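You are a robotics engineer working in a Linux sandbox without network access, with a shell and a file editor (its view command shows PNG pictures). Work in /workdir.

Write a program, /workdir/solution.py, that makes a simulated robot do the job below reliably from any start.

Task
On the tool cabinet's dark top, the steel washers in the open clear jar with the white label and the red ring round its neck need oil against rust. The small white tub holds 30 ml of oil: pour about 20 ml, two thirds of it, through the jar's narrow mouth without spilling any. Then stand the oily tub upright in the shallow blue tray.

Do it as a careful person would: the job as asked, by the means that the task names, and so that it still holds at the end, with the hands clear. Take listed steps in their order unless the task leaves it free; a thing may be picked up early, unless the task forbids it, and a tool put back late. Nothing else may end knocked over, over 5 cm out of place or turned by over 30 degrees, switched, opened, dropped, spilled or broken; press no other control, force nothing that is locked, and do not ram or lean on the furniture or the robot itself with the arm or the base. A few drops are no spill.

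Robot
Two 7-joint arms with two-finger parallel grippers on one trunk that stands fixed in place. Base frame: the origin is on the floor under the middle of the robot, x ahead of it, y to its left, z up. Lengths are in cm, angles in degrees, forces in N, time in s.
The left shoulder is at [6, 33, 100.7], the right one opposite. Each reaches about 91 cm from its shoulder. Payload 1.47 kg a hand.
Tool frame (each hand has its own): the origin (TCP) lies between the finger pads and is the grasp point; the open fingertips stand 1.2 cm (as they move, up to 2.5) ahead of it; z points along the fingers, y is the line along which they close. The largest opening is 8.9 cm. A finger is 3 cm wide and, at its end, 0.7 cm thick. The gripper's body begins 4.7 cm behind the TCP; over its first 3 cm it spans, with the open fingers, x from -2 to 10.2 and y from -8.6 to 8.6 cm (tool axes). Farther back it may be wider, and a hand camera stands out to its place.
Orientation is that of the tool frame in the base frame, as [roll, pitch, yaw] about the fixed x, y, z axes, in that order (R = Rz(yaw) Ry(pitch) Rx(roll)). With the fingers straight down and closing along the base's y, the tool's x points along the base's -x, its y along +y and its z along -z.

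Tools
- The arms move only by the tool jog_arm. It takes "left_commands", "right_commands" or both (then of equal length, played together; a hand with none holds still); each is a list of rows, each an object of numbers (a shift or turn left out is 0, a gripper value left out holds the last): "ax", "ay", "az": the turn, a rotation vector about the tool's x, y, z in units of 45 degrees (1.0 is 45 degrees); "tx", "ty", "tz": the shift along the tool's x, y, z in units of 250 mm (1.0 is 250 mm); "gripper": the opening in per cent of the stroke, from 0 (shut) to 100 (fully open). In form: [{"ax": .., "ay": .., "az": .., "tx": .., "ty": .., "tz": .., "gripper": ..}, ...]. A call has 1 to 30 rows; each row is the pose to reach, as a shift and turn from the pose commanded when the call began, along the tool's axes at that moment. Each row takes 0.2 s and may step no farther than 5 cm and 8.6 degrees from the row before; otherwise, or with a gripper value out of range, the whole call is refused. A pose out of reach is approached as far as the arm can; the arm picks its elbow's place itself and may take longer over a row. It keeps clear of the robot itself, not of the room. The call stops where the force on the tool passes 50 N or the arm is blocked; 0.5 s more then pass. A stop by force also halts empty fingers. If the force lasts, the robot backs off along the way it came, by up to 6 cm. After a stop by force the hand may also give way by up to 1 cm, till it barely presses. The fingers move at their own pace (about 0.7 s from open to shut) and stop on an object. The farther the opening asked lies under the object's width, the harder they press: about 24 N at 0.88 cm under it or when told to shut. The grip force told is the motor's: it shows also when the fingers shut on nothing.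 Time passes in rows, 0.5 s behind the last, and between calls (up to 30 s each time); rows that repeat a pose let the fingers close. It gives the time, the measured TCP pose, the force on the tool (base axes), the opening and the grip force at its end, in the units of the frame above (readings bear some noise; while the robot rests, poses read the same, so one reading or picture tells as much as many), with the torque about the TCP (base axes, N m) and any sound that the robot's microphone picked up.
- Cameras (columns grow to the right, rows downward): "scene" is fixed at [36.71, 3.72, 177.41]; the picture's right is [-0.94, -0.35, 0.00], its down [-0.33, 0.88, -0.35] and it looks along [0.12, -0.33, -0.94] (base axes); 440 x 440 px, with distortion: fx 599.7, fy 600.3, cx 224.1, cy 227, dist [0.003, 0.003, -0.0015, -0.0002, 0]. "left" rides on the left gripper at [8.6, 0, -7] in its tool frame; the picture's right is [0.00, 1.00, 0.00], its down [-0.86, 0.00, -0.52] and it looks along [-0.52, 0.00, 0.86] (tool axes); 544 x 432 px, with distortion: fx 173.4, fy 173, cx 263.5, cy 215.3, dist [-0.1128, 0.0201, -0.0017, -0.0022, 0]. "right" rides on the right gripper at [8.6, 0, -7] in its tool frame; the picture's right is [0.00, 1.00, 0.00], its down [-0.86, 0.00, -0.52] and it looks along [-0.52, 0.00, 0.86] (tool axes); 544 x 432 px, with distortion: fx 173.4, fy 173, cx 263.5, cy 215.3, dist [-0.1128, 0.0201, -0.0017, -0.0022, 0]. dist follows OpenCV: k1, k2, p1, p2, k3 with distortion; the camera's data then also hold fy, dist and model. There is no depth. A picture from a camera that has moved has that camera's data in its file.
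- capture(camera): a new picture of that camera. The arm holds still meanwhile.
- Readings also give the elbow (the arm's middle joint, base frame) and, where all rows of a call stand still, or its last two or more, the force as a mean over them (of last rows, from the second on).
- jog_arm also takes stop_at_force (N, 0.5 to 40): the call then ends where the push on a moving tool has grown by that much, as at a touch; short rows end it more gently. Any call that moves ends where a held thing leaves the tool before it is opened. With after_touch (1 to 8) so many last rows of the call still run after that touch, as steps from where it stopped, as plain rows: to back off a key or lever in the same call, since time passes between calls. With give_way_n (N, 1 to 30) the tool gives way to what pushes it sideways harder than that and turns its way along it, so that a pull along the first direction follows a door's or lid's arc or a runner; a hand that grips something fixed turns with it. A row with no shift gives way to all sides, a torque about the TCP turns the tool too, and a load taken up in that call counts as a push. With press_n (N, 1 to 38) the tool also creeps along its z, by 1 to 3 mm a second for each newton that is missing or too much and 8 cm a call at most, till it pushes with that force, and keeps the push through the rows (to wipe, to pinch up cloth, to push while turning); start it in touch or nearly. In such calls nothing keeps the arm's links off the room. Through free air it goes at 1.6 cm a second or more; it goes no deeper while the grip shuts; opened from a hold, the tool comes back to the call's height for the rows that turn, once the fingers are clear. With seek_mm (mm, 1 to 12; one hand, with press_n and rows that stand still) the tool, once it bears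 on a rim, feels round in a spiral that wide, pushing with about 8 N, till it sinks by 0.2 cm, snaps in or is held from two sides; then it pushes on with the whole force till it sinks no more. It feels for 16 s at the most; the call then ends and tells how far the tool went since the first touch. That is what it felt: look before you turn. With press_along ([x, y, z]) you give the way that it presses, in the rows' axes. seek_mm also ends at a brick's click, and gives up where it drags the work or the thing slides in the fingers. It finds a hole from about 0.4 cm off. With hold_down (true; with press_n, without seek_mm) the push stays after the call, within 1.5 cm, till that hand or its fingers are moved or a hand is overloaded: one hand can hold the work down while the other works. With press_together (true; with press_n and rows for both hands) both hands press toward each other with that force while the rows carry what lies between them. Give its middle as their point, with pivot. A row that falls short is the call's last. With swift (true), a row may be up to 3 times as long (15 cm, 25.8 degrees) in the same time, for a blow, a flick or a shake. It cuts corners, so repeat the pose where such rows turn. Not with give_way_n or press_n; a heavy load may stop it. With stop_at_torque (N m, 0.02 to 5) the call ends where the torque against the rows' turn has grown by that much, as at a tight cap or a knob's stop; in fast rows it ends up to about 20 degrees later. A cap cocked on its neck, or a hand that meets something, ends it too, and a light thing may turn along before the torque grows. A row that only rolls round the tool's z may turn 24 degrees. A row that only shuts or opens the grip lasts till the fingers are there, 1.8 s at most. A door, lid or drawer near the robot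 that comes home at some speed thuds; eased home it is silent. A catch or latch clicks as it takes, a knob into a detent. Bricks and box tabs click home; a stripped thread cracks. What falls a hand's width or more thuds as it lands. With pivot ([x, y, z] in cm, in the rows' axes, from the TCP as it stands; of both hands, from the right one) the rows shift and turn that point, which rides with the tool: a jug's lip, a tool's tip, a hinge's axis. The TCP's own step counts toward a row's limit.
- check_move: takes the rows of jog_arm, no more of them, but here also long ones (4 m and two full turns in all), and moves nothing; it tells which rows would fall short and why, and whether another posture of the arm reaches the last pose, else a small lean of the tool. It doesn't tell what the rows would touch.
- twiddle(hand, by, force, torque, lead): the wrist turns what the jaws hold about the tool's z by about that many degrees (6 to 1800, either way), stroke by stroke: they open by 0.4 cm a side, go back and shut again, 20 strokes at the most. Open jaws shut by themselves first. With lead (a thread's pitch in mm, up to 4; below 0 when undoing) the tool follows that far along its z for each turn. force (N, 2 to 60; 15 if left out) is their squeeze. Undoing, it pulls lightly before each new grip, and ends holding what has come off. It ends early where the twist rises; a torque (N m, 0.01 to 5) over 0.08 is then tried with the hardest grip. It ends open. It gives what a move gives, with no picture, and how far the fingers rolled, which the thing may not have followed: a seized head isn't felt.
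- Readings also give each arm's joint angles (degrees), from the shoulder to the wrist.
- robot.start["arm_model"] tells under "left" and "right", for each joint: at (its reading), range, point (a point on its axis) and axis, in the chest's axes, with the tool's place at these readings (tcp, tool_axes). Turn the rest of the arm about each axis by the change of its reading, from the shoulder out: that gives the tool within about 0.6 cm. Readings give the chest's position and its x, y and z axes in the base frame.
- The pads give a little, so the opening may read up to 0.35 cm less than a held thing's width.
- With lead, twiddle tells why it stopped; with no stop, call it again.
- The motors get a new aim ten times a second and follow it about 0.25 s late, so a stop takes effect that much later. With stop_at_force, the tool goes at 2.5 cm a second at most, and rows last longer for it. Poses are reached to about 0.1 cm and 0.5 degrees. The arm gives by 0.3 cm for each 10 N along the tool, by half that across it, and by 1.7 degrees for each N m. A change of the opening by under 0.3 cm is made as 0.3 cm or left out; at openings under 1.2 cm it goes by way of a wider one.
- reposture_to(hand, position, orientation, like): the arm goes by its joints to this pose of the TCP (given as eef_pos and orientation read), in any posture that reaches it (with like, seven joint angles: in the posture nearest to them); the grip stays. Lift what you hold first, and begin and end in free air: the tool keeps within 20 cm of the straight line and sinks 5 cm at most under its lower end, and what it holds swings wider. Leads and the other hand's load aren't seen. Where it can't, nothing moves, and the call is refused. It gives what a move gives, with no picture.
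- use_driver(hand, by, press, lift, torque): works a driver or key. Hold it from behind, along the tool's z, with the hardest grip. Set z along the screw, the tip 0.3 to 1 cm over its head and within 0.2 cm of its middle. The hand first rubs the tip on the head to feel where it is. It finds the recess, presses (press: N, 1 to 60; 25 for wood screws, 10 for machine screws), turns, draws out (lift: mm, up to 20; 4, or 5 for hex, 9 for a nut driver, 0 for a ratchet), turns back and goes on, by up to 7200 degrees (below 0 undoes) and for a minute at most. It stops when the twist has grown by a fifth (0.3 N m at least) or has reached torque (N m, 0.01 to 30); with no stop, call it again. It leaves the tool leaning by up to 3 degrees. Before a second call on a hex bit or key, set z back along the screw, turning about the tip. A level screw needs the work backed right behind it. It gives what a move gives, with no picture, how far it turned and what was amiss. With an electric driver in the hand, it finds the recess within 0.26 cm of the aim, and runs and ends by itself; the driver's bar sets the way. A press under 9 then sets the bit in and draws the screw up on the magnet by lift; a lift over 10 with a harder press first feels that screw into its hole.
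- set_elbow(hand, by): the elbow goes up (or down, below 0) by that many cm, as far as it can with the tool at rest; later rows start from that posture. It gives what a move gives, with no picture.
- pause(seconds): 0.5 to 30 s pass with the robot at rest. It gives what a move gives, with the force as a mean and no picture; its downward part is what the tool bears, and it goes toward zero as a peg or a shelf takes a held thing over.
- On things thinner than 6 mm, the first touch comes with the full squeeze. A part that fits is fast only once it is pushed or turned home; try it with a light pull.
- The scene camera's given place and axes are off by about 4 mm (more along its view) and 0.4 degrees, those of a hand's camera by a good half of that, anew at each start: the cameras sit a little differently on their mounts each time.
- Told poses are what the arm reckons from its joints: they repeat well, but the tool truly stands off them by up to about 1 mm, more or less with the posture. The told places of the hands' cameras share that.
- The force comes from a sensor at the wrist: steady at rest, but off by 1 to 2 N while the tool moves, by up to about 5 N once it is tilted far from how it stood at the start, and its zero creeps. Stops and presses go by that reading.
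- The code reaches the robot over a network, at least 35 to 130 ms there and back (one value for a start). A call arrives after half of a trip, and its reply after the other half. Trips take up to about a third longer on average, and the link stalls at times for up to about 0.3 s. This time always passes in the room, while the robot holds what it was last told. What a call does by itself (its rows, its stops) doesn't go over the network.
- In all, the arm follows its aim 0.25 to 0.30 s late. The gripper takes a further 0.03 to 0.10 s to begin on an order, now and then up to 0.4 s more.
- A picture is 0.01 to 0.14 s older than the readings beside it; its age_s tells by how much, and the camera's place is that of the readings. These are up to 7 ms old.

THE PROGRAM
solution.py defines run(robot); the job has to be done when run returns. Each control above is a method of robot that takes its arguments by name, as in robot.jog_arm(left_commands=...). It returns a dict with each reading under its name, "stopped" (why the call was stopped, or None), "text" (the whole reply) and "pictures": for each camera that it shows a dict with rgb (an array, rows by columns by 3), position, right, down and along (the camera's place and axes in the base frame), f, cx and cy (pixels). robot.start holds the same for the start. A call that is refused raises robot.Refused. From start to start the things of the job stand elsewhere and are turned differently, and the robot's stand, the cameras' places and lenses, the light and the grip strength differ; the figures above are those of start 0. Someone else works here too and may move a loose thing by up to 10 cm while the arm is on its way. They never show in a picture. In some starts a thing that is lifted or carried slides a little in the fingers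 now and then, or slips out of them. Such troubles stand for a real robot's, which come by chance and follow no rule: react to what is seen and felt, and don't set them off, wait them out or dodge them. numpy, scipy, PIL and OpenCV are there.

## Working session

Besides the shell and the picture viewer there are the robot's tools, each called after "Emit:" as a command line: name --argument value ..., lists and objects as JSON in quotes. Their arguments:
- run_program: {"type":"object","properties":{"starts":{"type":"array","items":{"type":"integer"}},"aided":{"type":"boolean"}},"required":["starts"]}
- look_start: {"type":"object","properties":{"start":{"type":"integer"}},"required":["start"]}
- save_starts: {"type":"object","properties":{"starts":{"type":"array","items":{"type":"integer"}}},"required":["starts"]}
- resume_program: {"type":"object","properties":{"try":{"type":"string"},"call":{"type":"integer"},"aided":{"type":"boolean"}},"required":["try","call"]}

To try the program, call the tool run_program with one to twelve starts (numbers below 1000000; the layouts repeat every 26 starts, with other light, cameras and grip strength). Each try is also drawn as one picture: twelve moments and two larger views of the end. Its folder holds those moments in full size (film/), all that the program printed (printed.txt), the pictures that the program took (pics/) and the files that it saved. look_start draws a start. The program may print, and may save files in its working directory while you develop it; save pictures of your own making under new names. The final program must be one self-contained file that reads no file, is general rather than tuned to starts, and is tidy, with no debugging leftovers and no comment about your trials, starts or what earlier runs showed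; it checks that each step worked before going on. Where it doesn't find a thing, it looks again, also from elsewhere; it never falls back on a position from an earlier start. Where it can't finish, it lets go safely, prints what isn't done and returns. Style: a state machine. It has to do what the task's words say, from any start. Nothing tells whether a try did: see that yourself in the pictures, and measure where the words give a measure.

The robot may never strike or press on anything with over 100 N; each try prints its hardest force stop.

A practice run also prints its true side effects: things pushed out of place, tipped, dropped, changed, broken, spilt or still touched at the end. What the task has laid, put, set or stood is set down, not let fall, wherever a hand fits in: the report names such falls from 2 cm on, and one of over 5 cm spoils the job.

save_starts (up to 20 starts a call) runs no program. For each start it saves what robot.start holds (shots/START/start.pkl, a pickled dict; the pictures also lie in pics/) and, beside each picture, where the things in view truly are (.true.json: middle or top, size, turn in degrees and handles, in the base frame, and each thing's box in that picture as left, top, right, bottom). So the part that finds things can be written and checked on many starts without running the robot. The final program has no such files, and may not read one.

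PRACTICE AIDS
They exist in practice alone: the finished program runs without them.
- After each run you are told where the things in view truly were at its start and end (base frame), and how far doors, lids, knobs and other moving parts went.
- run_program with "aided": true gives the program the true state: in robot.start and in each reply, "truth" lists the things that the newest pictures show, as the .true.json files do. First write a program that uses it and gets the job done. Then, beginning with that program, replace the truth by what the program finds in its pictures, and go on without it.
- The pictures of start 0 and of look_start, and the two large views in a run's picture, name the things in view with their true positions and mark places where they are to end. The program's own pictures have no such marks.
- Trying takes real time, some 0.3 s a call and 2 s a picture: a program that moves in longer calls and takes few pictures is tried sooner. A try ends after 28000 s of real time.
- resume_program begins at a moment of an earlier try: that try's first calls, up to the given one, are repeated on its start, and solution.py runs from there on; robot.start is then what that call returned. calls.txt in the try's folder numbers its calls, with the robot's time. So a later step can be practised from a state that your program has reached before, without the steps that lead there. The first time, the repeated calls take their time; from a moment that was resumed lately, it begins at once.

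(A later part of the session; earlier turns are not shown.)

Emit:
run_program --starts '[1,2,4,5,8,10,14,19,27,45]' --aided true

```text
start 1: the program ran to its end; ended at 83 s after 44 calls; force stops 0; side effects: spilled 29 ml or g; spilled 29 ml, and the words allow no drop; washer tub is still touched; something was spilt; picture: runs/020_start1/film.png
truly, at the start (base frame, cm): tub middle [62.9, -37.1, 87.2], turned 133.0 degrees; washer jar middle [55.8, -9.3, 89.6], turned -77.0 degrees; parts tray middle [69.1, -21.0, 85.9], turned -90.0 degrees; washer middle [54.7, -9.0, 85.5], turned -77.0 degrees; washer middle [56.6, -8.5, 85.5], turned -77.0 degrees; jar lid middle [66.0, -3.0, 85.7], turned -90.0 degrees
truly, at the end (base frame, cm): tub middle [54.8, -18.1, 99.3], turned 162.0 degrees; washer jar middle [55.8, -9.3, 89.6], turned -77.0 degrees; parts tray middle [69.1, -21.0, 85.9], turned -90.0 degrees; washer middle [54.7, -9.0, 85.5], turned -77.0 degrees; washer middle [56.6, -8.5, 85.5], turned -77.0 degrees; jar lid middle [66.0, -3.0, 85.7], turned -90.0 degrees; spray bottle trigger middle [73.9, -35.5, 107.5], turned to -0.0 degrees (shut 0.0, open 20.0); top tool cabinet drawer middle [63.8, -15.0, 75.3], slid to 0.0 (shut 0.0, open 37.5); spray bottle middle [75.1, -39.0, 98.5], turned -70.0 degrees; sponge middle [82.1, -27.0, 86.6]; supply amps knob middle [78.8, 3.9, 91.0], turned to -45.0 degrees (shut -45.0, open 45.0); second tool cabinet drawer middle [63.8, -15.0, 64.4], slid to 0.0 (shut 0.0, open 37.5); supply volts knob middle [78.8, 10.1, 91.0], turned to -45.0 degrees (shut -45.0, open 45.0); supply power switch middle [79.7, 11.8, 87.5], turned to -14.0 degrees (shut -14.0, open 14.0); bench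 power supply middle [86.9, 7.0, 92.3], turned -90.0 degrees; bench power supply cord middle [94.8, -9.0, 89.4]
truly, parts that move: spray bottle trigger turns from 0 (shut) to 20 (open) degrees: -0 at the start, -0 to -0 on the way, -0 at the end; top tool cabinet drawer slides from 0 (shut) to 375 (open) mm: 0 at the start, 0 to 0 on the way, 0 at the end; supply amps knob turns from -45 (shut) to 45 (open) degrees: -45 at the start, -45 to -45 on the way, -45 at the end; supply volts knob turns from -45 (shut) to 45 (open) degrees: -45 at the start, -45 to -45 on the way, -45 at the end; supply power switch turns from -14 (shut) to 14 (open) degrees: -14 at the start, -14 to -14 on the way, -14 at the end; second tool cabinet drawer slides from 0 (shut) to 375 (open) mm: 0 at the start, 0 to 0 on the way, 0 at the end; third tool cabinet drawer slides from 0 (shut) to 375 (open) mm: 0 at the start, 0 to 0 on the way, 0 at the end
survey reach grasp lift shot

start 2: the program ran to its end; ended at 81 s after 43 calls; force stops 0; side effects: spilled 30 ml or g; spilled 30 ml, and the words allow no drop; washer tub is still touched; something was spilt; picture: runs/020_start2/film.png
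truly, at the start (base frame, cm): tub middle [67.0, -36.1, 87.2], turned 8.0 degrees; washer jar middle [57.0, -2.3, 89.6], turned 83.0 degrees; parts tray middle [76.5, -15.1, 85.9], turned -23.0 degrees
truly, at the end (base frame, cm): tub middle [51.7, -15.2, 99.3], turned 35.0 degrees; washer jar middle [57.0, -2.3, 89.6], turned 83.0 degrees; parts tray middle [76.5, -15.1, 85.9], turned -23.0 degrees; washer middle [57.1, -1.2, 85.5], turned 83.0 degrees; jar lid middle [66.0, 2.0, 85.7], turned -90.0 degrees; top tool cabinet drawer middle [63.8, -10.0, 75.3], slid to 0.0 (shut 0.0, open 37.5); supply amps knob middle [78.8, 8.9, 91.0], turned to -45.0 degrees (shut -45.0, open 45.0); second tool cabinet drawer middle [63.8, -10.0, 64.4], slid to 0.0 (shut 0.0, open 37.5); spray bottle middle [85.3, -34.0, 98.5], turned -70.0 degrees; supply volts knob middle [78.8, 15.1, 91.0], turned to -45.0 degrees (shut -45.0, open 45.0); sponge middle [92.4, -22.0, 86.6]; supply power switch middle [79.7, 16.8, 87.5], turned to -14.0 degrees (shut -14.0, open 14.0)
truly, parts that move: spray bottle trigger turns from 0 (shut) to 20 (open) degrees: -0 at the start, -0 to -0 on the way, -0 at the end; top tool cabinet drawer slides from 0 (shut) to 375 (open) mm: 0 at the start, 0 to 0 on the way, 0 at the end; supply amps knob turns from -45 (shut) to 45 (open) degrees: -45 at the start, -45 to -45 on the way, -45 at the end; supply volts knob turns from -45 (shut) to 45 (open) degrees: -45 at the start, -45 to -45 on the way, -45 at the end; supply power switch turns from -14 (shut) to 14 (open) degrees: -14 at the start, -14 to -14 on the way, -14 at the end; second tool cabinet drawer slides from 0 (shut) to 375 (open) mm: 0 at the start, 0 to 0 on the way, 0 at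 the end; third tool cabinet drawer slides from 0 (shut) to 375 (open) mm: 0 at the start, 0 to 0 on the way, 0 at the end
survey reach grasp lift shot

start 4: the program ran to its end; ended at 89 s after 45 calls; force stops 0; side effects: spilled 29 ml or g; spilled 29 ml, and the words allow no drop; washer tub is still touched; something was spilt; picture: runs/020_start4/film.png
truly, at the start (base frame, cm): tub middle [67.5, -35.5, 87.2], turned 93.0 degrees; washer jar middle [61.0, -7.5, 89.6], turned 101.0 degrees; parts tray middle [74.2, -14.5, 85.9], turned -5.0 degrees; washer middle [60.1, -8.3, 85.5], turned 101.0 degrees; washer middle [60.8, -6.4, 85.5], turned 101.0 degrees; washer middle [62.1, -7.9, 85.5], turned 101.0 degrees
truly, at the end (base frame, cm): tub middle [60.7, -15.0, 100.1], turned 114.0 degrees; washer jar middle [61.0, -7.5, 89.6], turned 101.0 degrees; parts tray middle [74.2, -14.5, 85.9], turned -5.0 degrees; washer middle [60.1, -8.3, 85.5], turned 101.0 degrees; washer middle [62.1, -7.9, 85.5], turned 101.0 degrees; washer middle [60.8, -6.4, 85.5], turned 101.0 degrees; spray bottle trigger middle [79.6, -30.5, 107.5], turned to -0.0 degrees (shut 0.0, open 20.0); jar lid middle [71.0, 2.0, 85.7], turned -90.0 degrees; top tool cabinet drawer middle [68.8, -10.0, 75.3], slid to 0.0 (shut 0.0, open 37.5); spray bottle middle [80.8, -34.0, 98.5], turned -70.0 degrees; sponge middle [87.8, -22.0, 86.6]; supply amps knob middle [83.8, 8.9, 91.0], turned to -45.0 degrees (shut -45.0, open 45.0); second tool cabinet drawer middle [68.8, -10.0, 64.4], slid to 0.0 (shut 0.0, open 37.5); supply volts knob middle [83.8, 15.1, 91.0], turned to -45.0 degrees (shut -45.0, open 45.0); bench power supply plug middle [102.5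, -7.0, 103.0], turned -90.0 degrees; supply power switch middle [84.7, 16.8, 87.5], turned to -14.0 degrees (shut -14.0, open 14.0)
truly, parts that move: spray bottle trigger turns from 0 (shut) to 20 (open) degrees: -0 at the start, -0 to -0 on the way, -0 at the end; top tool cabinet drawer slides from 0 (shut) to 375 (open) mm: 0 at the start, 0 to 0 on the way, 0 at the end; supply amps knob turns from -45 (shut) to 45 (open) degrees: -45 at the start, -45 to -45 on the way, -45 at the end; supply volts knob turns from -45 (shut) to 45 (open) degrees: -45 at the start, -45 to -45 on the way, -45 at the end; second tool cabinet drawer slides from 0 (shut) to 375 (open) mm: 0 at the start, 0 to 0 on the way, 0 at the end; third tool cabinet drawer slides from 0 (shut) to 375 (open) mm: 0 at the start, 0 to 0 on the way, 0 at the end; supply power switch turns from -14 (shut) to 14 (open) degrees: -14 at the start, -14 to -14 on the way, -14 at the end
survey reach grasp lift shot

start 5: the program ran to its end; ended at 82 s after 43 calls; force stops 0; side effects: spilled 29 ml or g; spilled 29 ml, and the words allow no drop; washer tub is still touched; something was spilt; picture: runs/020_start5/film.png
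truly, at the start (base frame, cm): tub middle [64.0, -36.0, 87.2], turned 18.0 degrees; washer jar middle [60.3, -20.4, 89.6], turned 16.0 degrees; parts tray middle [77.6, -25.3, 85.9], turned 1.0 degrees; washer middle [59.5, -19.6, 85.5], turned 16.0 degrees; washer middle [60.0, -21.5, 85.5], turned 16.0 degrees; jar lid middle [71.0, -3.0, 85.7], turned -90.0 degrees
truly, at the end (base frame, cm): tub middle [57.5, -41.2, 99.8], turned 49.0 degrees; washer jar middle [60.3, -20.4, 89.6], turned 16.0 degrees; parts tray middle [77.6, -25.3, 85.9], turned 1.0 degrees; washer middle [60.0, -21.5, 85.5], turned 16.0 degrees; spray bottle middle [83.1, -39.0, 98.5], turned -70.0 degrees; washer middle [59.5, -19.6, 85.5], turned 16.0 degrees; sponge middle [90.1, -27.0, 86.6]; top tool cabinet drawer middle [68.8, -15.0, 75.3], slid to 0.0 (shut 0.0, open 37.5); jar lid middle [71.0, -3.0, 85.7], turned -90.0 degrees
truly, parts that move: spray bottle trigger turns from 0 (shut) to 20 (open) degrees: -0 at the start, -0 to -0 on the way, -0 at the end; top tool cabinet drawer slides from 0 (shut) to 375 (open) mm: 0 at the start, 0 to 0 on the way, 0 at the end; supply amps knob turns from -45 (shut) to 45 (open) degrees: -45 at the start, -45 to -45 on the way, -45 at the end; supply volts knob turns from -45 (shut) to 45 (open) degrees: -45 at the start, -45 to -45 on the way, -45 at the end; supply power switch turns from -14 (shut) to 14 (open) degrees: -14 at the start, -14 to -14 on the way, -14 at the end; second tool cabinet drawer slides from 0 (shut) to 375 (open) mm: 0 at the start, 0 to 0 on the way, 0 at the end; third tool cabinet drawer slides from 0 (shut) to 375 (open) mm: 0 at the start, 0 to 0 on the way, 0 at the end
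survey reach grasp lift shot

start 8: the program ran to its end; ended at 84 s after 45 calls; force stops 0; side effects: spilled 29 ml or g; spilled 29 ml, and the words allow no drop; washer tub is still touched; something was spilt; picture: runs/020_start8/film.png
truly, at the start (base frame, cm): tub middle [52.3, -29.3, 87.2], turned 16.0 degrees; washer jar middle [52.6, -3.4, 89.6], turned -90.0 degrees; parts tray middle [65.8, -16.9, 85.9], turned -98.0 degrees; washer middle [51.6, -2.8, 85.5], turned -90.0 degrees; washer middle [53.6, -2.8, 85.5], turned -90.0 degrees; washer middle [52.6, -4.6, 85.5], turned -90.0 degrees; jar lid middle [61.0, 2.0, 85.7], turned -90.0 degrees; supply amps knob middle [73.8, 8.9, 91.0], turned to -45.0 degrees (shut -45.0, open 45.0); spray bottle trigger middle [69.0, -30.5, 107.5], turned to -0.0 degrees (shut 0.0, open 20.0); supply volts knob middle [73.8, 15.1, 91.0], turned to -45.0 degrees (shut -45.0, open 45.0); supply power switch middle [74.7, 16.8, 87.5], turned to -14.0 degrees (shut -14.0, open 14.0); bench power supply middle [81.9, 12.0, 92.3], turned -90.0 degrees
truly, at the end (base frame, cm): tub middle [50.0, -13.2, 99.8], turned 15.0 degrees; washer jar middle [52.6, -3.4, 89.6], turned -90.0 degrees; parts tray middle [65.8, -16.9, 85.9], turned -98.0 degrees; washer middle [52.6, -4.6, 85.5], turned -90.0 degrees; washer middle [51.6, -2.8, 85.5], turned -90.0 degrees; washer middle [53.6, -2.8, 85.5], turned -90.0 degrees; jar lid middle [61.0, 2.0, 85.7], turned -90.0 degrees; spray bottle trigger middle [69.0, -30.5, 107.5], turned to -0.0 degrees (shut 0.0, open 20.0); top tool cabinet drawer middle [58.8, -10.0, 75.3], slid to 0.0 (shut 0.0, open 37.5); spray bottle middle [70.2, -34.0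, 98.5], turned -70.0 degrees; sponge middle [77.2, -22.0, 86.6]; supply amps knob middle [73.8, 8.9, 91.0], turned to -45.0 degrees (shut -45.0, open 45.0); second tool cabinet drawer middle [58.8, -10.0, 64.4], slid to 0.0 (shut 0.0, open 37.5); supply volts knob middle [73.8, 15.1, 91.0], turned to -45.0 degrees (shut -45.0, open 45.0); supply power switch middle [74.7, 16.8, 87.5], turned to -14.0 degrees (shut -14.0, open 14.0); bench power supply middle [81.9, 12.0, 92.3], turned -90.0 degrees
truly, parts that move: supply amps knob turns from -45 (shut) to 45 (open) degrees: -45 at the start, -45 to -45 on the way, -45 at the end; spray bottle trigger turns from 0 (shut) to 20 (open) degrees: -0 at the start, -0 to -0 on the way, -0 at the end; supply volts knob turns from -45 (shut) to 45 (open) degrees: -45 at the start, -45 to -45 on the way, -45 at the end; supply power switch turns from -14 (shut) to 14 (open) degrees: -14 at the start, -14 to -14 on the way, -14 at the end; top tool cabinet drawer slides from 0 (shut) to 375 (open) mm: 0 at the start, 0 to 0 on the way, 0 at the end; second tool cabinet drawer slides from 0 (shut) to 375 (open) mm: 0 at the start, 0 to 0 on the way, 0 at the end; third tool cabinet drawer slides from 0 (shut) to 375 (open) mm: 0 at the start, 0 to 0 on the way, 0 at the end
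survey reach grasp lift shot

start 10: the program ran to its end; ended at 82 s after 45 calls; force stops 0; side effects: spilled 29 ml or g; spilled 29 ml, and the words allow no drop; washer tub is still touched; something was spilt; picture: runs/020_start10/film.png
truly, at the start (base frame, cm): tub middle [50.1, -22.6, 87.2], turned 19.0 degrees; washer jar middle [63.1, -18.0, 89.6], turned -19.0 degrees; parts tray middle [75.7, -6.3, 85.9], turned 94.0 degrees
truly, at the end (base frame, cm): tub middle [49.5, -13.5, 99.1], turned 7.0 degrees; washer jar middle [63.1, -18.0, 89.6], turned -19.0 degrees; parts tray middle [75.7, -6.3, 85.9], turned 94.0 degrees; washer middle [62.2, -18.7, 85.5], turned -19.0 degrees; washer middle [62.9, -16.9, 85.5], turned -19.0 degrees; washer middle [64.2, -18.4, 85.5], turned -19.0 degrees; jar lid middle [61.0, 2.0, 85.7], turned -90.0 degrees; top tool cabinet drawer middle [58.8, -10.0, 75.3], slid to 0.0 (shut 0.0, open 37.5); supply amps knob middle [73.8, 8.9, 91.0], turned to -45.0 degrees (shut -45.0, open 45.0); second tool cabinet drawer middle [58.8, -10.0, 64.4], slid to 0.0 (shut 0.0, open 37.5); spray bottle middle [81.0, -34.0, 98.5], turned -70.0 degrees; supply volts knob middle [73.8, 15.1, 91.0], turned to -45.0 degrees (shut -45.0, open 45.0); sponge middle [87.6, -21.9, 86.6]; supply power switch middle [74.7, 16.8, 87.5], turned to -14.0 degrees (shut -14.0, open 14.0); bench power supply middle [81.9, 12.0, 92.3], turned -90.0 degrees; bench power supply plug middle [92.5, -7.0, 103.0], turned -90.0 degrees
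truly, parts that move: spray bottle trigger turns from 0 (shut) to 20 (open) degrees: -0 at the start, -0 to -0 on the way, -0 at the end; top tool cabinet drawer slides from 0 (shut) to 375 (open) mm: 0 at the start, 0 to 0 on the way, 0 at the end; supply amps knob turns from -45 (shut) to 45 (open) degrees: -45 at the start, -45 to -45 on the way, -45 at the end; supply volts knob turns from -45 (shut) to 45 (open) degrees: -45 at the start, -45 to -45 on the way, -45 at the end; supply power switch turns from -14 (shut) to 14 (open) degrees: -14 at the start, -14 to -14 on the way, -14 at the end; second tool cabinet drawer slides from 0 (shut) to 375 (open) mm: 0 at the start, 0 to 0 on the way, 0 at the end; third tool cabinet drawer slides from 0 (shut) to 375 (open) mm: 0 at the start, 0 to 0 on the way, 0 at the end
survey reach grasp lift shot

start 14: the program ran to its end; ended at 81 s after 43 calls; force stops 0; side effects: spilled 29 ml or g; spilled 29 ml, and the words allow no drop; washer tub is still touched; something was spilt; picture: runs/020_start14/film.png
truly, at the start (base frame, cm): tub middle [59.5, -37.5, 87.2], turned 27.0 degrees; washer jar middle [54.1, -5.8, 89.6], turned -88.0 degrees; parts tray middle [72.0, -7.1, 85.9], turned -78.0 degrees; washer middle [53.1, -5.3, 85.5], turned -88.0 degrees; washer middle [55.1, -5.2, 85.5], turned -88.0 degrees; jar lid middle [61.0, 2.0, 85.7], turned -90.0 degrees; spray bottle trigger middle [75.8, -27.4, 107.5], turned to -0.0 degrees (shut 0.0, open 20.0)
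truly, at the end (base frame, cm): tub middle [45.9, -15.4, 99.5], turned 70.0 degrees; washer jar middle [54.1, -5.8, 89.6], turned -88.0 degrees; parts tray middle [72.0, -7.1, 85.9], turned -78.0 degrees; washer middle [53.1, -5.3, 85.5], turned -88.0 degrees; washer middle [55.1, -5.2, 85.5], turned -88.0 degrees; jar lid middle [61.0, 2.0, 85.7], turned -90.0 degrees; top tool cabinet drawer middle [58.8, -10.0, 75.3], slid to 0.0 (shut 0.0, open 37.5); spray bottle trigger middle [75.8, -27.4, 107.5], turned to -0.0 degrees (shut 0.0, open 20.0); spray bottle middle [77.0, -30.9, 98.5], turned -70.0 degrees; supply amps knob middle [73.8, 8.9, 91.0], turned to -45.0 degrees (shut -45.0, open 45.0); second tool cabinet drawer middle [58.8, -10.0, 64.4], slid to 0.0 (shut 0.0, open 37.5); sponge middle [84.0, -18.8, 86.6]; supply volts knob middle [73.8, 15.1, 91.0], turned to -45.0 degrees (shut -45.0, open 45.0)
truly, parts that move: spray bottle trigger turns from 0 (shut) to 20 (open) degrees: -0 at the start, -0 to -0 on the way, -0 at the end; top tool cabinet drawer slides from 0 (shut) to 375 (open) mm: 0 at the start, 0 to 0 on the way, 0 at the end; supply amps knob turns from -45 (shut) to 45 (open) degrees: -45 at the start, -45 to -45 on the way, -45 at the end; supply volts knob turns from -45 (shut) to 45 (open) degrees: -45 at the start, -45 to -45 on the way, -45 at the end; supply power switch turns from -14 (shut) to 14 (open) degrees: -14 at the start, -14 to -14 on the way, -14 at the end; second tool cabinet drawer slides from 0 (shut) to 375 (open) mm: 0 at the start, 0 to 0 on the way, 0 at the end; third tool cabinet drawer slides from 0 (shut) to 375 (open) mm: 0 at the start, 0 to 0 on the way, 0 at the end
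survey reach grasp lift shot

start 19: the program ran to its end; ended at 84 s after 44 calls; force stops 0; side effects: spilled 29 ml or g; spilled 29 ml, and the words allow no drop; washer tub is still touched; something was spilt; picture: runs/020_start19/film.png
truly, at the start (base frame, cm): tub middle [59.9, -29.5, 87.2], turned -151.0 degrees; washer jar middle [58.1, -5.6, 89.6], turned 81.0 degrees; parts tray middle [71.7, -11.7, 85.9], turned -91.0 degrees
truly, at the end (base frame, cm): tub middle [54.0, -13.9, 99.4], turned -122.0 degrees; washer jar middle [58.1, -5.6, 89.6], turned 81.0 degrees; parts tray middle [71.7, -11.7, 85.9], turned -91.0 degrees; washer middle [57.0, -6.0, 85.5], turned 81.0 degrees; washer middle [59.0, -6.3, 85.5], turned 81.0 degrees; washer middle [58.3, -4.5, 85.5], turned 81.0 degrees; jar lid middle [66.0, 2.0, 85.7], turned -90.0 degrees; spray bottle trigger middle [73.9, -30.5, 107.5], turned to -0.0 degrees (shut 0.0, open 20.0); top tool cabinet drawer middle [63.8, -10.0, 75.3], slid to 0.0 (shut 0.0, open 37.5); spray bottle middle [75.1, -34.0, 98.5], turned -70.0 degrees; sponge middle [82.1, -22.0, 86.6]; supply amps knob middle [78.8, 8.9, 91.0], turned to -45.0 degrees (shut -45.0, open 45.0); second tool cabinet drawer middle [63.8, -10.0, 64.4], slid to 0.0 (shut 0.0, open 37.5); supply volts knob middle [78.8, 15.1, 91.0], turned to -45.0 degrees (shut -45.0, open 45.0); supply power switch middle [79.7, 16.8, 87.5], turned to -14.0 degrees (shut -14.0, open 14.0); bench power supply middle [86.9, 12.0, 92.3], turned -90.0 degrees
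truly, parts that move: spray bottle trigger turns from 0 (shut) to 20 (open) degrees: -0 at the start, -0 to -0 on the way, -0 at the end; top tool cabinet drawer slides from 0 (shut) to 375 (open) mm: 0 at the start, 0 to 0 on the way, 0 at the end; supply amps knob turns from -45 (shut) to 45 (open) degrees: -45 at the start, -45 to -45 on the way, -45 at the end; supply volts knob turns from -45 (shut) to 45 (open) degrees: -45 at the start, -45 to -45 on the way, -45 at the end; supply power switch turns from -14 (shut) to 14 (open) degrees: -14 at the start, -14 to -14 on the way, -14 at the end; second tool cabinet drawer slides from 0 (shut) to 375 (open) mm: 0 at the start, 0 to 0 on the way, 0 at the end; third tool cabinet drawer slides from 0 (shut) to 375 (open) mm: 0 at the start, 0 to 0 on the way, 0 at the end
survey reach grasp lift shot

start 27: the program ran to its end; ended at 87 s after 45 calls; force stops 0; side effects: spilled 29 ml or g; spilled 29 ml, and the words allow no drop; washer tub is still touched; something was spilt; picture: runs/020_start27/film.png
truly, at the start (base frame, cm): tub middle [62.9, -37.1, 87.2], turned 133.0 degrees; washer jar middle [55.8, -9.3, 89.6], turned -77.0 degrees; parts tray middle [69.1, -21.0, 85.9], turned -90.0 degrees; washer middle [54.7, -9.0, 85.5], turned -77.0 degrees; washer middle [56.6, -8.5, 85.5], turned -77.0 degrees; washer middle [56.1, -10.4, 85.5], turned -77.0 degrees; spray bottle trigger middle [73.9, -35.5, 107.5], turned to -0.0 degrees (shut 0.0, open 20.0); jar lid middle [66.0, -3.0, 85.7], turned -90.0 degrees
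truly, at the end (base frame, cm): tub middle [58.5, -35.1, 99.7], turned 157.0 degrees; washer jar middle [55.8, -9.3, 89.6], turned -77.0 degrees; parts tray middle [69.1, -21.0, 85.9], turned -90.0 degrees; spray bottle trigger middle [73.9, -35.5, 107.5], turned to -0.0 degrees (shut 0.0, open 20.0); spray bottle middle [75.1, -39.0, 98.5], turned -70.0 degrees; sponge middle [82.1, -27.0, 86.6]; washer middle [56.1, -10.4, 85.5], turned -77.0 degrees; washer middle [54.7, -9.0, 85.5], turned -77.0 degrees; washer middle [56.6, -8.5, 85.5], turned -77.0 degrees; top tool cabinet drawer middle [63.8, -15.0, 75.3], slid to 0.0 (shut 0.0, open 37.5); jar lid middle [66.0, -3.0, 85.7], turned -90.0 degrees; second tool cabinet drawer middle [63.8, -15.0, 64.4], slid to 0.0 (shut 0.0, open 37.5)
truly, parts that move: spray bottle trigger turns from 0 (shut) to 20 (open) degrees: -0 at the start, -0 to -0 on the way, -0 at the end; top tool cabinet drawer slides from 0 (shut) to 375 (open) mm: 0 at the start, 0 to 0 on the way, 0 at the end; supply amps knob turns from -45 (shut) to 45 (open) degrees: -45 at the start, -45 to -45 on the way, -45 at the end; supply volts knob turns from -45 (shut) to 45 (open) degrees: -45 at the start, -45 to -45 on the way, -45 at the end; supply power switch turns from -14 (shut) to 14 (open) degrees: -14 at the start, -14 to -14 on the way, -14 at the end; second tool cabinet drawer slides from 0 (shut) to 375 (open) mm: 0 at the start, 0 to 0 on the way, 0 at the end; third tool cabinet drawer slides from 0 (shut) to 375 (open) mm: 0 at the start, 0 to 0 on the way, 0 at the end
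survey reach grasp lift shot

start 45: the program ran to its end; ended at 83 s after 44 calls; force stops 0; side effects: spilled 29 ml or g; spilled 29 ml, and the words allow no drop; washer tub is still touched; something was spilt; picture: runs/020_start45/film.png
truly, at the start (base frame, cm): tub middle [59.9, -29.5, 87.2], turned -151.0 degrees; washer jar middle [58.1, -5.6, 89.6], turned 81.0 degrees; parts tray middle [71.7, -11.7, 85.9], turned -91.0 degrees; washer middle [57.0, -6.0, 85.5], turned 81.0 degrees; spray bottle trigger middle [73.9, -30.5, 107.5], turned to -0.0 degrees (shut 0.0, open 20.0); washer middle [58.3, -4.5, 85.5], turned 81.0 degrees; jar lid middle [66.0, 2.0, 85.7], turned -90.0 degrees
truly, at the end (base frame, cm): tub middle [54.3, -13.7, 99.0], turned -123.0 degrees; washer jar middle [58.1, -5.6, 89.6], turned 81.0 degrees; parts tray middle [71.7, -11.7, 85.9], turned -91.0 degrees; washer middle [57.0, -6.0, 85.5], turned 81.0 degrees; washer middle [58.3, -4.5, 85.5], turned 81.0 degrees; jar lid middle [66.0, 2.0, 85.7], turned -90.0 degrees; top tool cabinet drawer middle [63.8, -10.0, 75.3], slid to 0.0 (shut 0.0, open 37.5); spray bottle middle [75.1, -34.0, 98.5], turned -70.0 degrees; sponge middle [82.1, -22.0, 86.6]; supply amps knob middle [78.8, 8.9, 91.0], turned to -45.0 degrees (shut -45.0, open 45.0); second tool cabinet drawer middle [63.8, -10.0, 64.4], slid to 0.0 (shut 0.0, open 37.5); supply volts knob middle [78.8, 15.1, 91.0], turned to -45.0 degrees (shut -45.0, open 45.0); supply power switch middle [79.7, 16.8, 87.5], turned to -14.0 degrees (shut -14.0, open 14.0); bench power supply middle [86.9, 12.0, 92.3], turned -90.0 degrees; bench power supply cord middle [94.8, -4.0, 89.4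]
truly, parts that move: spray bottle trigger turns from 0 (shut) to 20 (open) degrees: -0 at the start, -0 to -0 on the way, -0 at the end; top tool cabinet drawer slides from 0 (shut) to 375 (open) mm: 0 at the start, 0 to 0 on the way, 0 at the end; supply amps knob turns from -45 (shut) to 45 (open) degrees: -45 at the start, -45 to -45 on the way, -45 at the end; supply volts knob turns from -45 (shut) to 45 (open) degrees: -45 at the start, -45 to -45 on the way, -45 at the end; supply power switch turns from -14 (shut) to 14 (open) degrees: -14 at the start, -14 to -14 on the way, -14 at the end; second tool cabinet drawer slides from 0 (shut) to 375 (open) mm: 0 at the start, 0 to 0 on the way, 0 at the end; third tool cabinet drawer slides from 0 (shut) to 375 (open) mm: 0 at the start, 0 to 0 on the way, 0 at the end
survey reach grasp lift shot
```

```bash
cd /workdir; cat build.sh; wc -l src/*; cat src/p0.py src/p1.py
```

```text
cd /workdir/src; cat p0.py p1.py p2.py p3.py p4.py "$@" > ../solution.py; python -m py_compile ../solution.py
   33 src/dev_cal.py
   28 src/dev_tail.py
   54 src/p0.py
  213 src/p1.py
  156 src/p2.py
   21 src/p3.py
  387 src/p4.py
  892 total
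"""Pour two thirds of the oil from the white tub into the washer jar, then stand the tub in the blue tray.

The right arm does the job; the left one is only moved out of the way.
Lengths are in cm, angles in degrees, volumes in ml, places in the base frame.
"""
import cv2
import numpy as np
from scipy import ndimage, optimize
from scipy.spatial.transform import Rotation

UP = np.array([0.0, 0.0, 1.0])

# Sizes of the things.
TOP = 85.0                      # height of the cabinet
WALL_GAP = 7.0                  # room between the cabinet's right edge and the wall
TUB_RADIUS, TUB_HEIGHT = 3.5, 4.5
JAR_RADIUS, JAR_HEIGHT = 3.0, 9.3
RING_RADIUS, RING_HEIGHT = 2.33, 7.8
TRAY_SIZE, TRAY_HEIGHT = (15.0, 11.0), 1.8


# ---------------------------------------------------------------- geometry

def level(azimuth):
    """The horizontal unit vector with this azimuth."""
    a = np.radians(azimuth)
    return np.stack([np.cos(a), np.sin(a), np.zeros_like(a)], -1)


def turn(axis, angle):
    return Rotation.from_rotvec(np.asarray(axis) * np.radians(angle)).as_matrix()


def tool_axes(heading, lean):
    """Fingers lean from straight down toward the heading, with the camera ahead and above."""
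    return turn(UP, heading) @ turn([0, 1, 0], -lean) @ np.diag([1.0, -1.0, -1.0])


def azimuth_of(vector):
    return float(np.degrees(np.arctan2(vector[1], vector[0])))


def apart(a, b):
    """Horizontal distance."""
    return float(np.hypot(a[0] - b[0], a[1] - b[1]))


def spokes(normal, count):
    """Unit vectors spread evenly round the normal."""
    first = np.cross(normal, np.eye(3)[np.argmin(np.abs(normal))])
    first /= np.linalg.norm(first)
    a = np.linspace(0, 2 * np.pi, count, endpoint=False)[:, None]
    return np.cos(a) * first + np.sin(a) * np.cross(normal, first)


# ---------------------------------------------------------------- seeing

class View:
    """One picture with its camera, white-balanced and split into the colours that matter."""

    def __init__(self, picture):
        self.place = np.array(picture['position'], float)
        u, _, v = np.linalg.svd(np.column_stack([picture['right'], picture['down'], picture['along']]))
        self.axes = u @ v
        self.focal = np.array([picture['f'], picture.get('fy', picture['f'])], float)
        self.middle = np.array([picture['cx'], picture['cy']], float)
        self.dist = np.array(picture.get('dist', np.zeros(5)), float)
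        rgb = picture['rgb'].astype(np.float32)
        high, low = rgb.max(2), rgb.min(2)
        neutral = rgb[(high < 240) & (low > 25) & (high - low < 0.25 * high)]
        if len(neutral) > 500:
            rgb = rgb / np.median(neutral / neutral.mean(1, keepdims=True), 0)
        r, g, b = np.moveaxis(rgb, 2, 0)
        self.grey = rgb.mean(2)
        self.bright = rgb.max(2)
        self.red = (r - g - np.abs(g - b)) / (r + 30)
        self.blue = (b - np.maximum(r, 2 * g - b)) / (b + 20)
        self.yellow = (np.minimum(r, g) - b) / (g + 10)

    def pixels(self, points):
        """Where the points show in the picture; far outside it if the camera does not face them."""
        q = (np.asarray(points, float) - self.place) @ self.axes
        depth = np.maximum(q[..., 2], 1e-3)
        x, y = q[..., 0] / depth, q[..., 1] / depth
        k1, k2, p1, p2, k3 = self.dist
        r2 = x * x + y * y
        gain = 1 + r2 * (k1 + r2 * (k2 + r2 * k3))
        bent = np.stack([x * gain + 2 * p1 * x * y + p2 * (r2 + 2 * x * x),
                         y * gain + p1 * (r2 + 2 * y * y) + 2 * p2 * x * y], -1)
        return np.where((r2 < 5)[..., None], bent * self.focal + self.middle, -100.0)

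    def sample(self, image, points, outside=0.0):
        uv = self.pixels(points)
        return ndimage.map_coordinates(image, [uv[..., 1], uv[..., 0]], order=1, cval=outside)

    def onto_plane(self, points, origin, normal):
        """Slide the points along their lines of sight onto a plane."""
        rays = points - self.place
        return self.place + rays * (((origin - self.place) @ normal) / (rays @ normal))[..., None]


class Grid:
    """A horizontal raster over the space in front of the robot."""

    def __init__(self, step, x=(35.0, 105.0), y=(-62.0, 32.0)):
        self.step = step
        self.xy = np.stack(np.meshgrid(np.arange(*x, step), np.arange(*y, step), indexing='ij'), -1)

    def at(self, z):
        return np.dstack([self.xy, np.full(self.xy.shape[:2], z)])

    def round_each(self, image, radius, count=16):
        """For every cell, the image's values on a circle round it."""
        return np.stack([cv2.warpAffine(image, np.array([[1, 0, dy], [0, 1, dx]]), image.shape[::-1],
                                        flags=cv2.INTER_LINEAR | cv2.WARP_INVERSE_MAP)
                         for dx, dy, _ in spokes(UP, count) * radius / self.step])

    def peak(self, score, z):
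        cell = np.unravel_index(np.argmax(score), score.shape)
        return np.r_[self.xy[cell], z], float(score[cell])


FINE, COARSE = Grid(0.3), Grid(1.0)


def ring_score(view):
    """High where a thin red circle of the ring's size lies at the ring's height; a red disc scores nothing."""
    red = np.clip(view.sample(view.red, FINE.at(TOP + RING_HEIGHT)), 0, 0.3)
    band = np.percentile(FINE.round_each(ndimage.maximum_filter(red, 2), RING_RADIUS), 25, axis=0)
    return band - FINE.round_each(red, 1.0, 8).mean(0) - FINE.round_each(red, 3.5, 8).mean(0)


def tub_score(view):
    """High where a bright colourless rim of the tub's size stands out round something yellow."""
    points = FINE.at(TOP + TUB_HEIGHT)
    grey = np.log(view.sample(view.grey, points) + 10)
    yellow = np.clip(view.sample(view.yellow, points), 0, 0.4)
    rim = np.median(FINE.round_each(grey, TUB_RADIUS - 0.3) - FINE.round_each(grey, TUB_RADIUS + 0.7), axis=0)
    oil = ndimage.uniform_filter(yellow, 11) - np.median(FINE.round_each(yellow, TUB_RADIUS), axis=0)
    return np.clip(rim, 0, 1) * np.clip(oil / 0.1, 0, 1)


def fit_circle(view, centre, normal, radius, find_offsets, spans):
    """Fit the place of a circle of known size; gives it and the share of its length that agrees."""
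    out = spokes(normal, 60)
    share = 0.0
    for span in spans:
        steps = np.linspace(-span, span, 41)
        offsets, good = find_offsets(centre + out[:, None] * (radius + steps)[:, None], steps)
        if good.sum() < 20:
            return centre, 0.0
        seen = (centre + out * (radius + offsets)[:, None])[good]

        def misfit(c):
            return np.linalg.norm(view.onto_plane(seen, c, normal) - c, axis=1) - radius

        centre = optimize.least_squares(misfit, centre, loss='cauchy', f_scale=span / 8).x
        share = np.sum(np.abs(misfit(centre)) < 0.12) / len(out)
    return centre, share


def fit_ring(view, guess):
    def middle_of_red(points, steps):
        red = view.sample(view.red, points)
        peak = red.max(1, keepdims=True)
        weight = np.clip(red - 0.4 * peak, 0, None) + 1e-9
        return weight @ steps / weight.sum(1), peak[:, 0] > max(0.06, 0.4 * np.percentile(peak, 75))

    return fit_circle(view, guess, UP, RING_RADIUS, middle_of_red, (1.0, 0.7, 0.7))


def fit_rim(view, guess, axis, spans=(0.9, 0.45, 0.3)):
    def outer_edge(points, steps):
        grey = view.sample(view.grey, points)
        fall = -np.gradient(ndimage.gaussian_filter1d(grey, 0.05 / (steps[1] - steps[0]), axis=1), steps, axis=1)
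        fall /= grey.max(1, keepdims=True) + 10
        return steps[fall.argmax(1)], fall.max(1) > 0.5

    return fit_circle(view, guess, axis, TUB_RADIUS, outer_edge, spans)


def find_circle(view, score, least, height, fit):
    """The foot of the thing whose circle, at this height over the top, best bears out a peak of the score."""
    best, best_share = None, 0.65
    for _ in range(4):
        guess, strength = FINE.peak(score, TOP + height)
        if strength < least:
            break
        score = np.where(np.linalg.norm(FINE.xy - guess[:2], axis=2) < 4, 0, score)
        centre, share = fit(guess)
        if share > best_share and abs(centre[2] - guess[2]) < 0.5 + 0.05 * (view.place[2] - guess[2]):
            best, best_share = view.onto_plane(centre, guess, UP) - height * UP, share
    return best


def find_jar(view):
    return find_circle(view, ring_score(view), 0.05, RING_HEIGHT, lambda guess: fit_ring(view, guess))


def find_tub(view):
    return find_circle(view, tub_score(view), 0.25, TUB_HEIGHT, lambda guess: fit_rim(view, guess, UP))


def find_tray(view):
    """The middle and the long side's azimuth of a blue rectangle of the tray's size, or None."""
    blue = view.sample(view.blue, FINE.at(TOP + TRAY_HEIGHT - 0.5)) > 0.25
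    labels, count = ndimage.label(ndimage.binary_opening(blue))
    if not count:
        return None
    largest = FINE.xy[labels == 1 + np.argmax(np.bincount(labels.ravel())[1:])]
    middle, size, angle = cv2.minAreaRect(largest.astype(np.float32))
    excess = np.sort(size)[::-1] - TRAY_SIZE
    if excess.min() < -1.0 or excess.max() > 3.0:
        return None
    return np.r_[middle, TOP, angle if size[0] > size[1] else angle + 90]


def bare_top(view, seeds):
    """Mask of the dark top: the smooth, colourless, darkish stretch of the picture that holds the seeds."""
    soft = np.log(cv2.GaussianBlur(view.grey, (0, 0), 1.2) + 12)
    shades = view.sample(soft, seeds, np.nan)
    if np.isfinite(shades).sum() < 20:
        return np.zeros(soft.shape, bool)
    shade = np.nanpercentile(shades, 35)
    tint = cv2.GaussianBlur(view.bright / (view.grey + 12), (0, 0), 1.2)
    uv = np.round(view.pixels(seeds[shades < shade + 0.2])).astype(int)
    slope = np.hypot(*np.gradient(soft))
    grain = np.clip(2.5 * np.median(slope[uv[:, 1], uv[:, 0]]), 0.04, 0.055)
    plain = (slope < grain) & (soft < shade + 0.9) & (tint < 1.0)
    labels, _ = ndimage.label(ndimage.binary_opening(plain, np.ones((3, 3))))
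    hits = np.bincount(labels[uv[:, 1], uv[:, 0]])
    return ndimage.binary_closing(np.isin(labels, 1 + np.flatnonzero(hits[1:] >= 0.15 * len(uv))), np.ones((4, 4)))


class Room:
    """What the hand must keep off: the wall, and whatever hides the top in all views."""

    LAYERS = 36

    def __init__(self, views, tub, jar):
        cells = COARSE.at(TOP)
        space = cells[:, :, None] + np.arange(self.LAYERS)[:, None] * UP
        free = np.zeros(space.shape[:3], bool)
        seeds = np.concatenate([thing + spokes(UP, 24) * r for thing in (tub, jar) for r in (6, 9, 12)])
        edges = []
        for view in views:
            top = bare_top(view, seeds)
            seen = COARSE.xy[view.sample(top.astype(float), cells) > 0.5]
            if len(seen) > 300:
                edges.append(np.percentile(seen, 0.5, axis=0) - 1.5)
            free |= view.sample((top | (view.blue > 0.25)).astype(float), space) > 0.5
        corner = np.minimum(tub, jar)[:2] - 4.0
        front, right = np.minimum(np.median(edges, axis=0), corner) if edges else corner
        self.wall = right - WALL_GAP
        standing = ~free & (np.cumsum(free, 2) <= 0.25 * np.arange(self.LAYERS))
        standing &= ((cells[..., 0] > front + 3) & (cells[..., 1] > right + 3))[..., None]
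        for thing in (tub, jar):
            standing[np.linalg.norm(COARSE.xy - thing[:2], axis=2) < 6.5] = False
        standing = ndimage.binary_opening(standing, np.ones((3, 3, 2)))
        self.front, self.standing = front, standing
        self.edges = edges
        self.distance = ndimage.distance_transform_edt(~standing) - 0.5

    def clearance(self, points):
        index = np.moveaxis(points - COARSE.at(TOP)[0, 0], -1, 0)
        return ndimage.map_coordinates(self.distance, index, order=1, cval=50.0)
```

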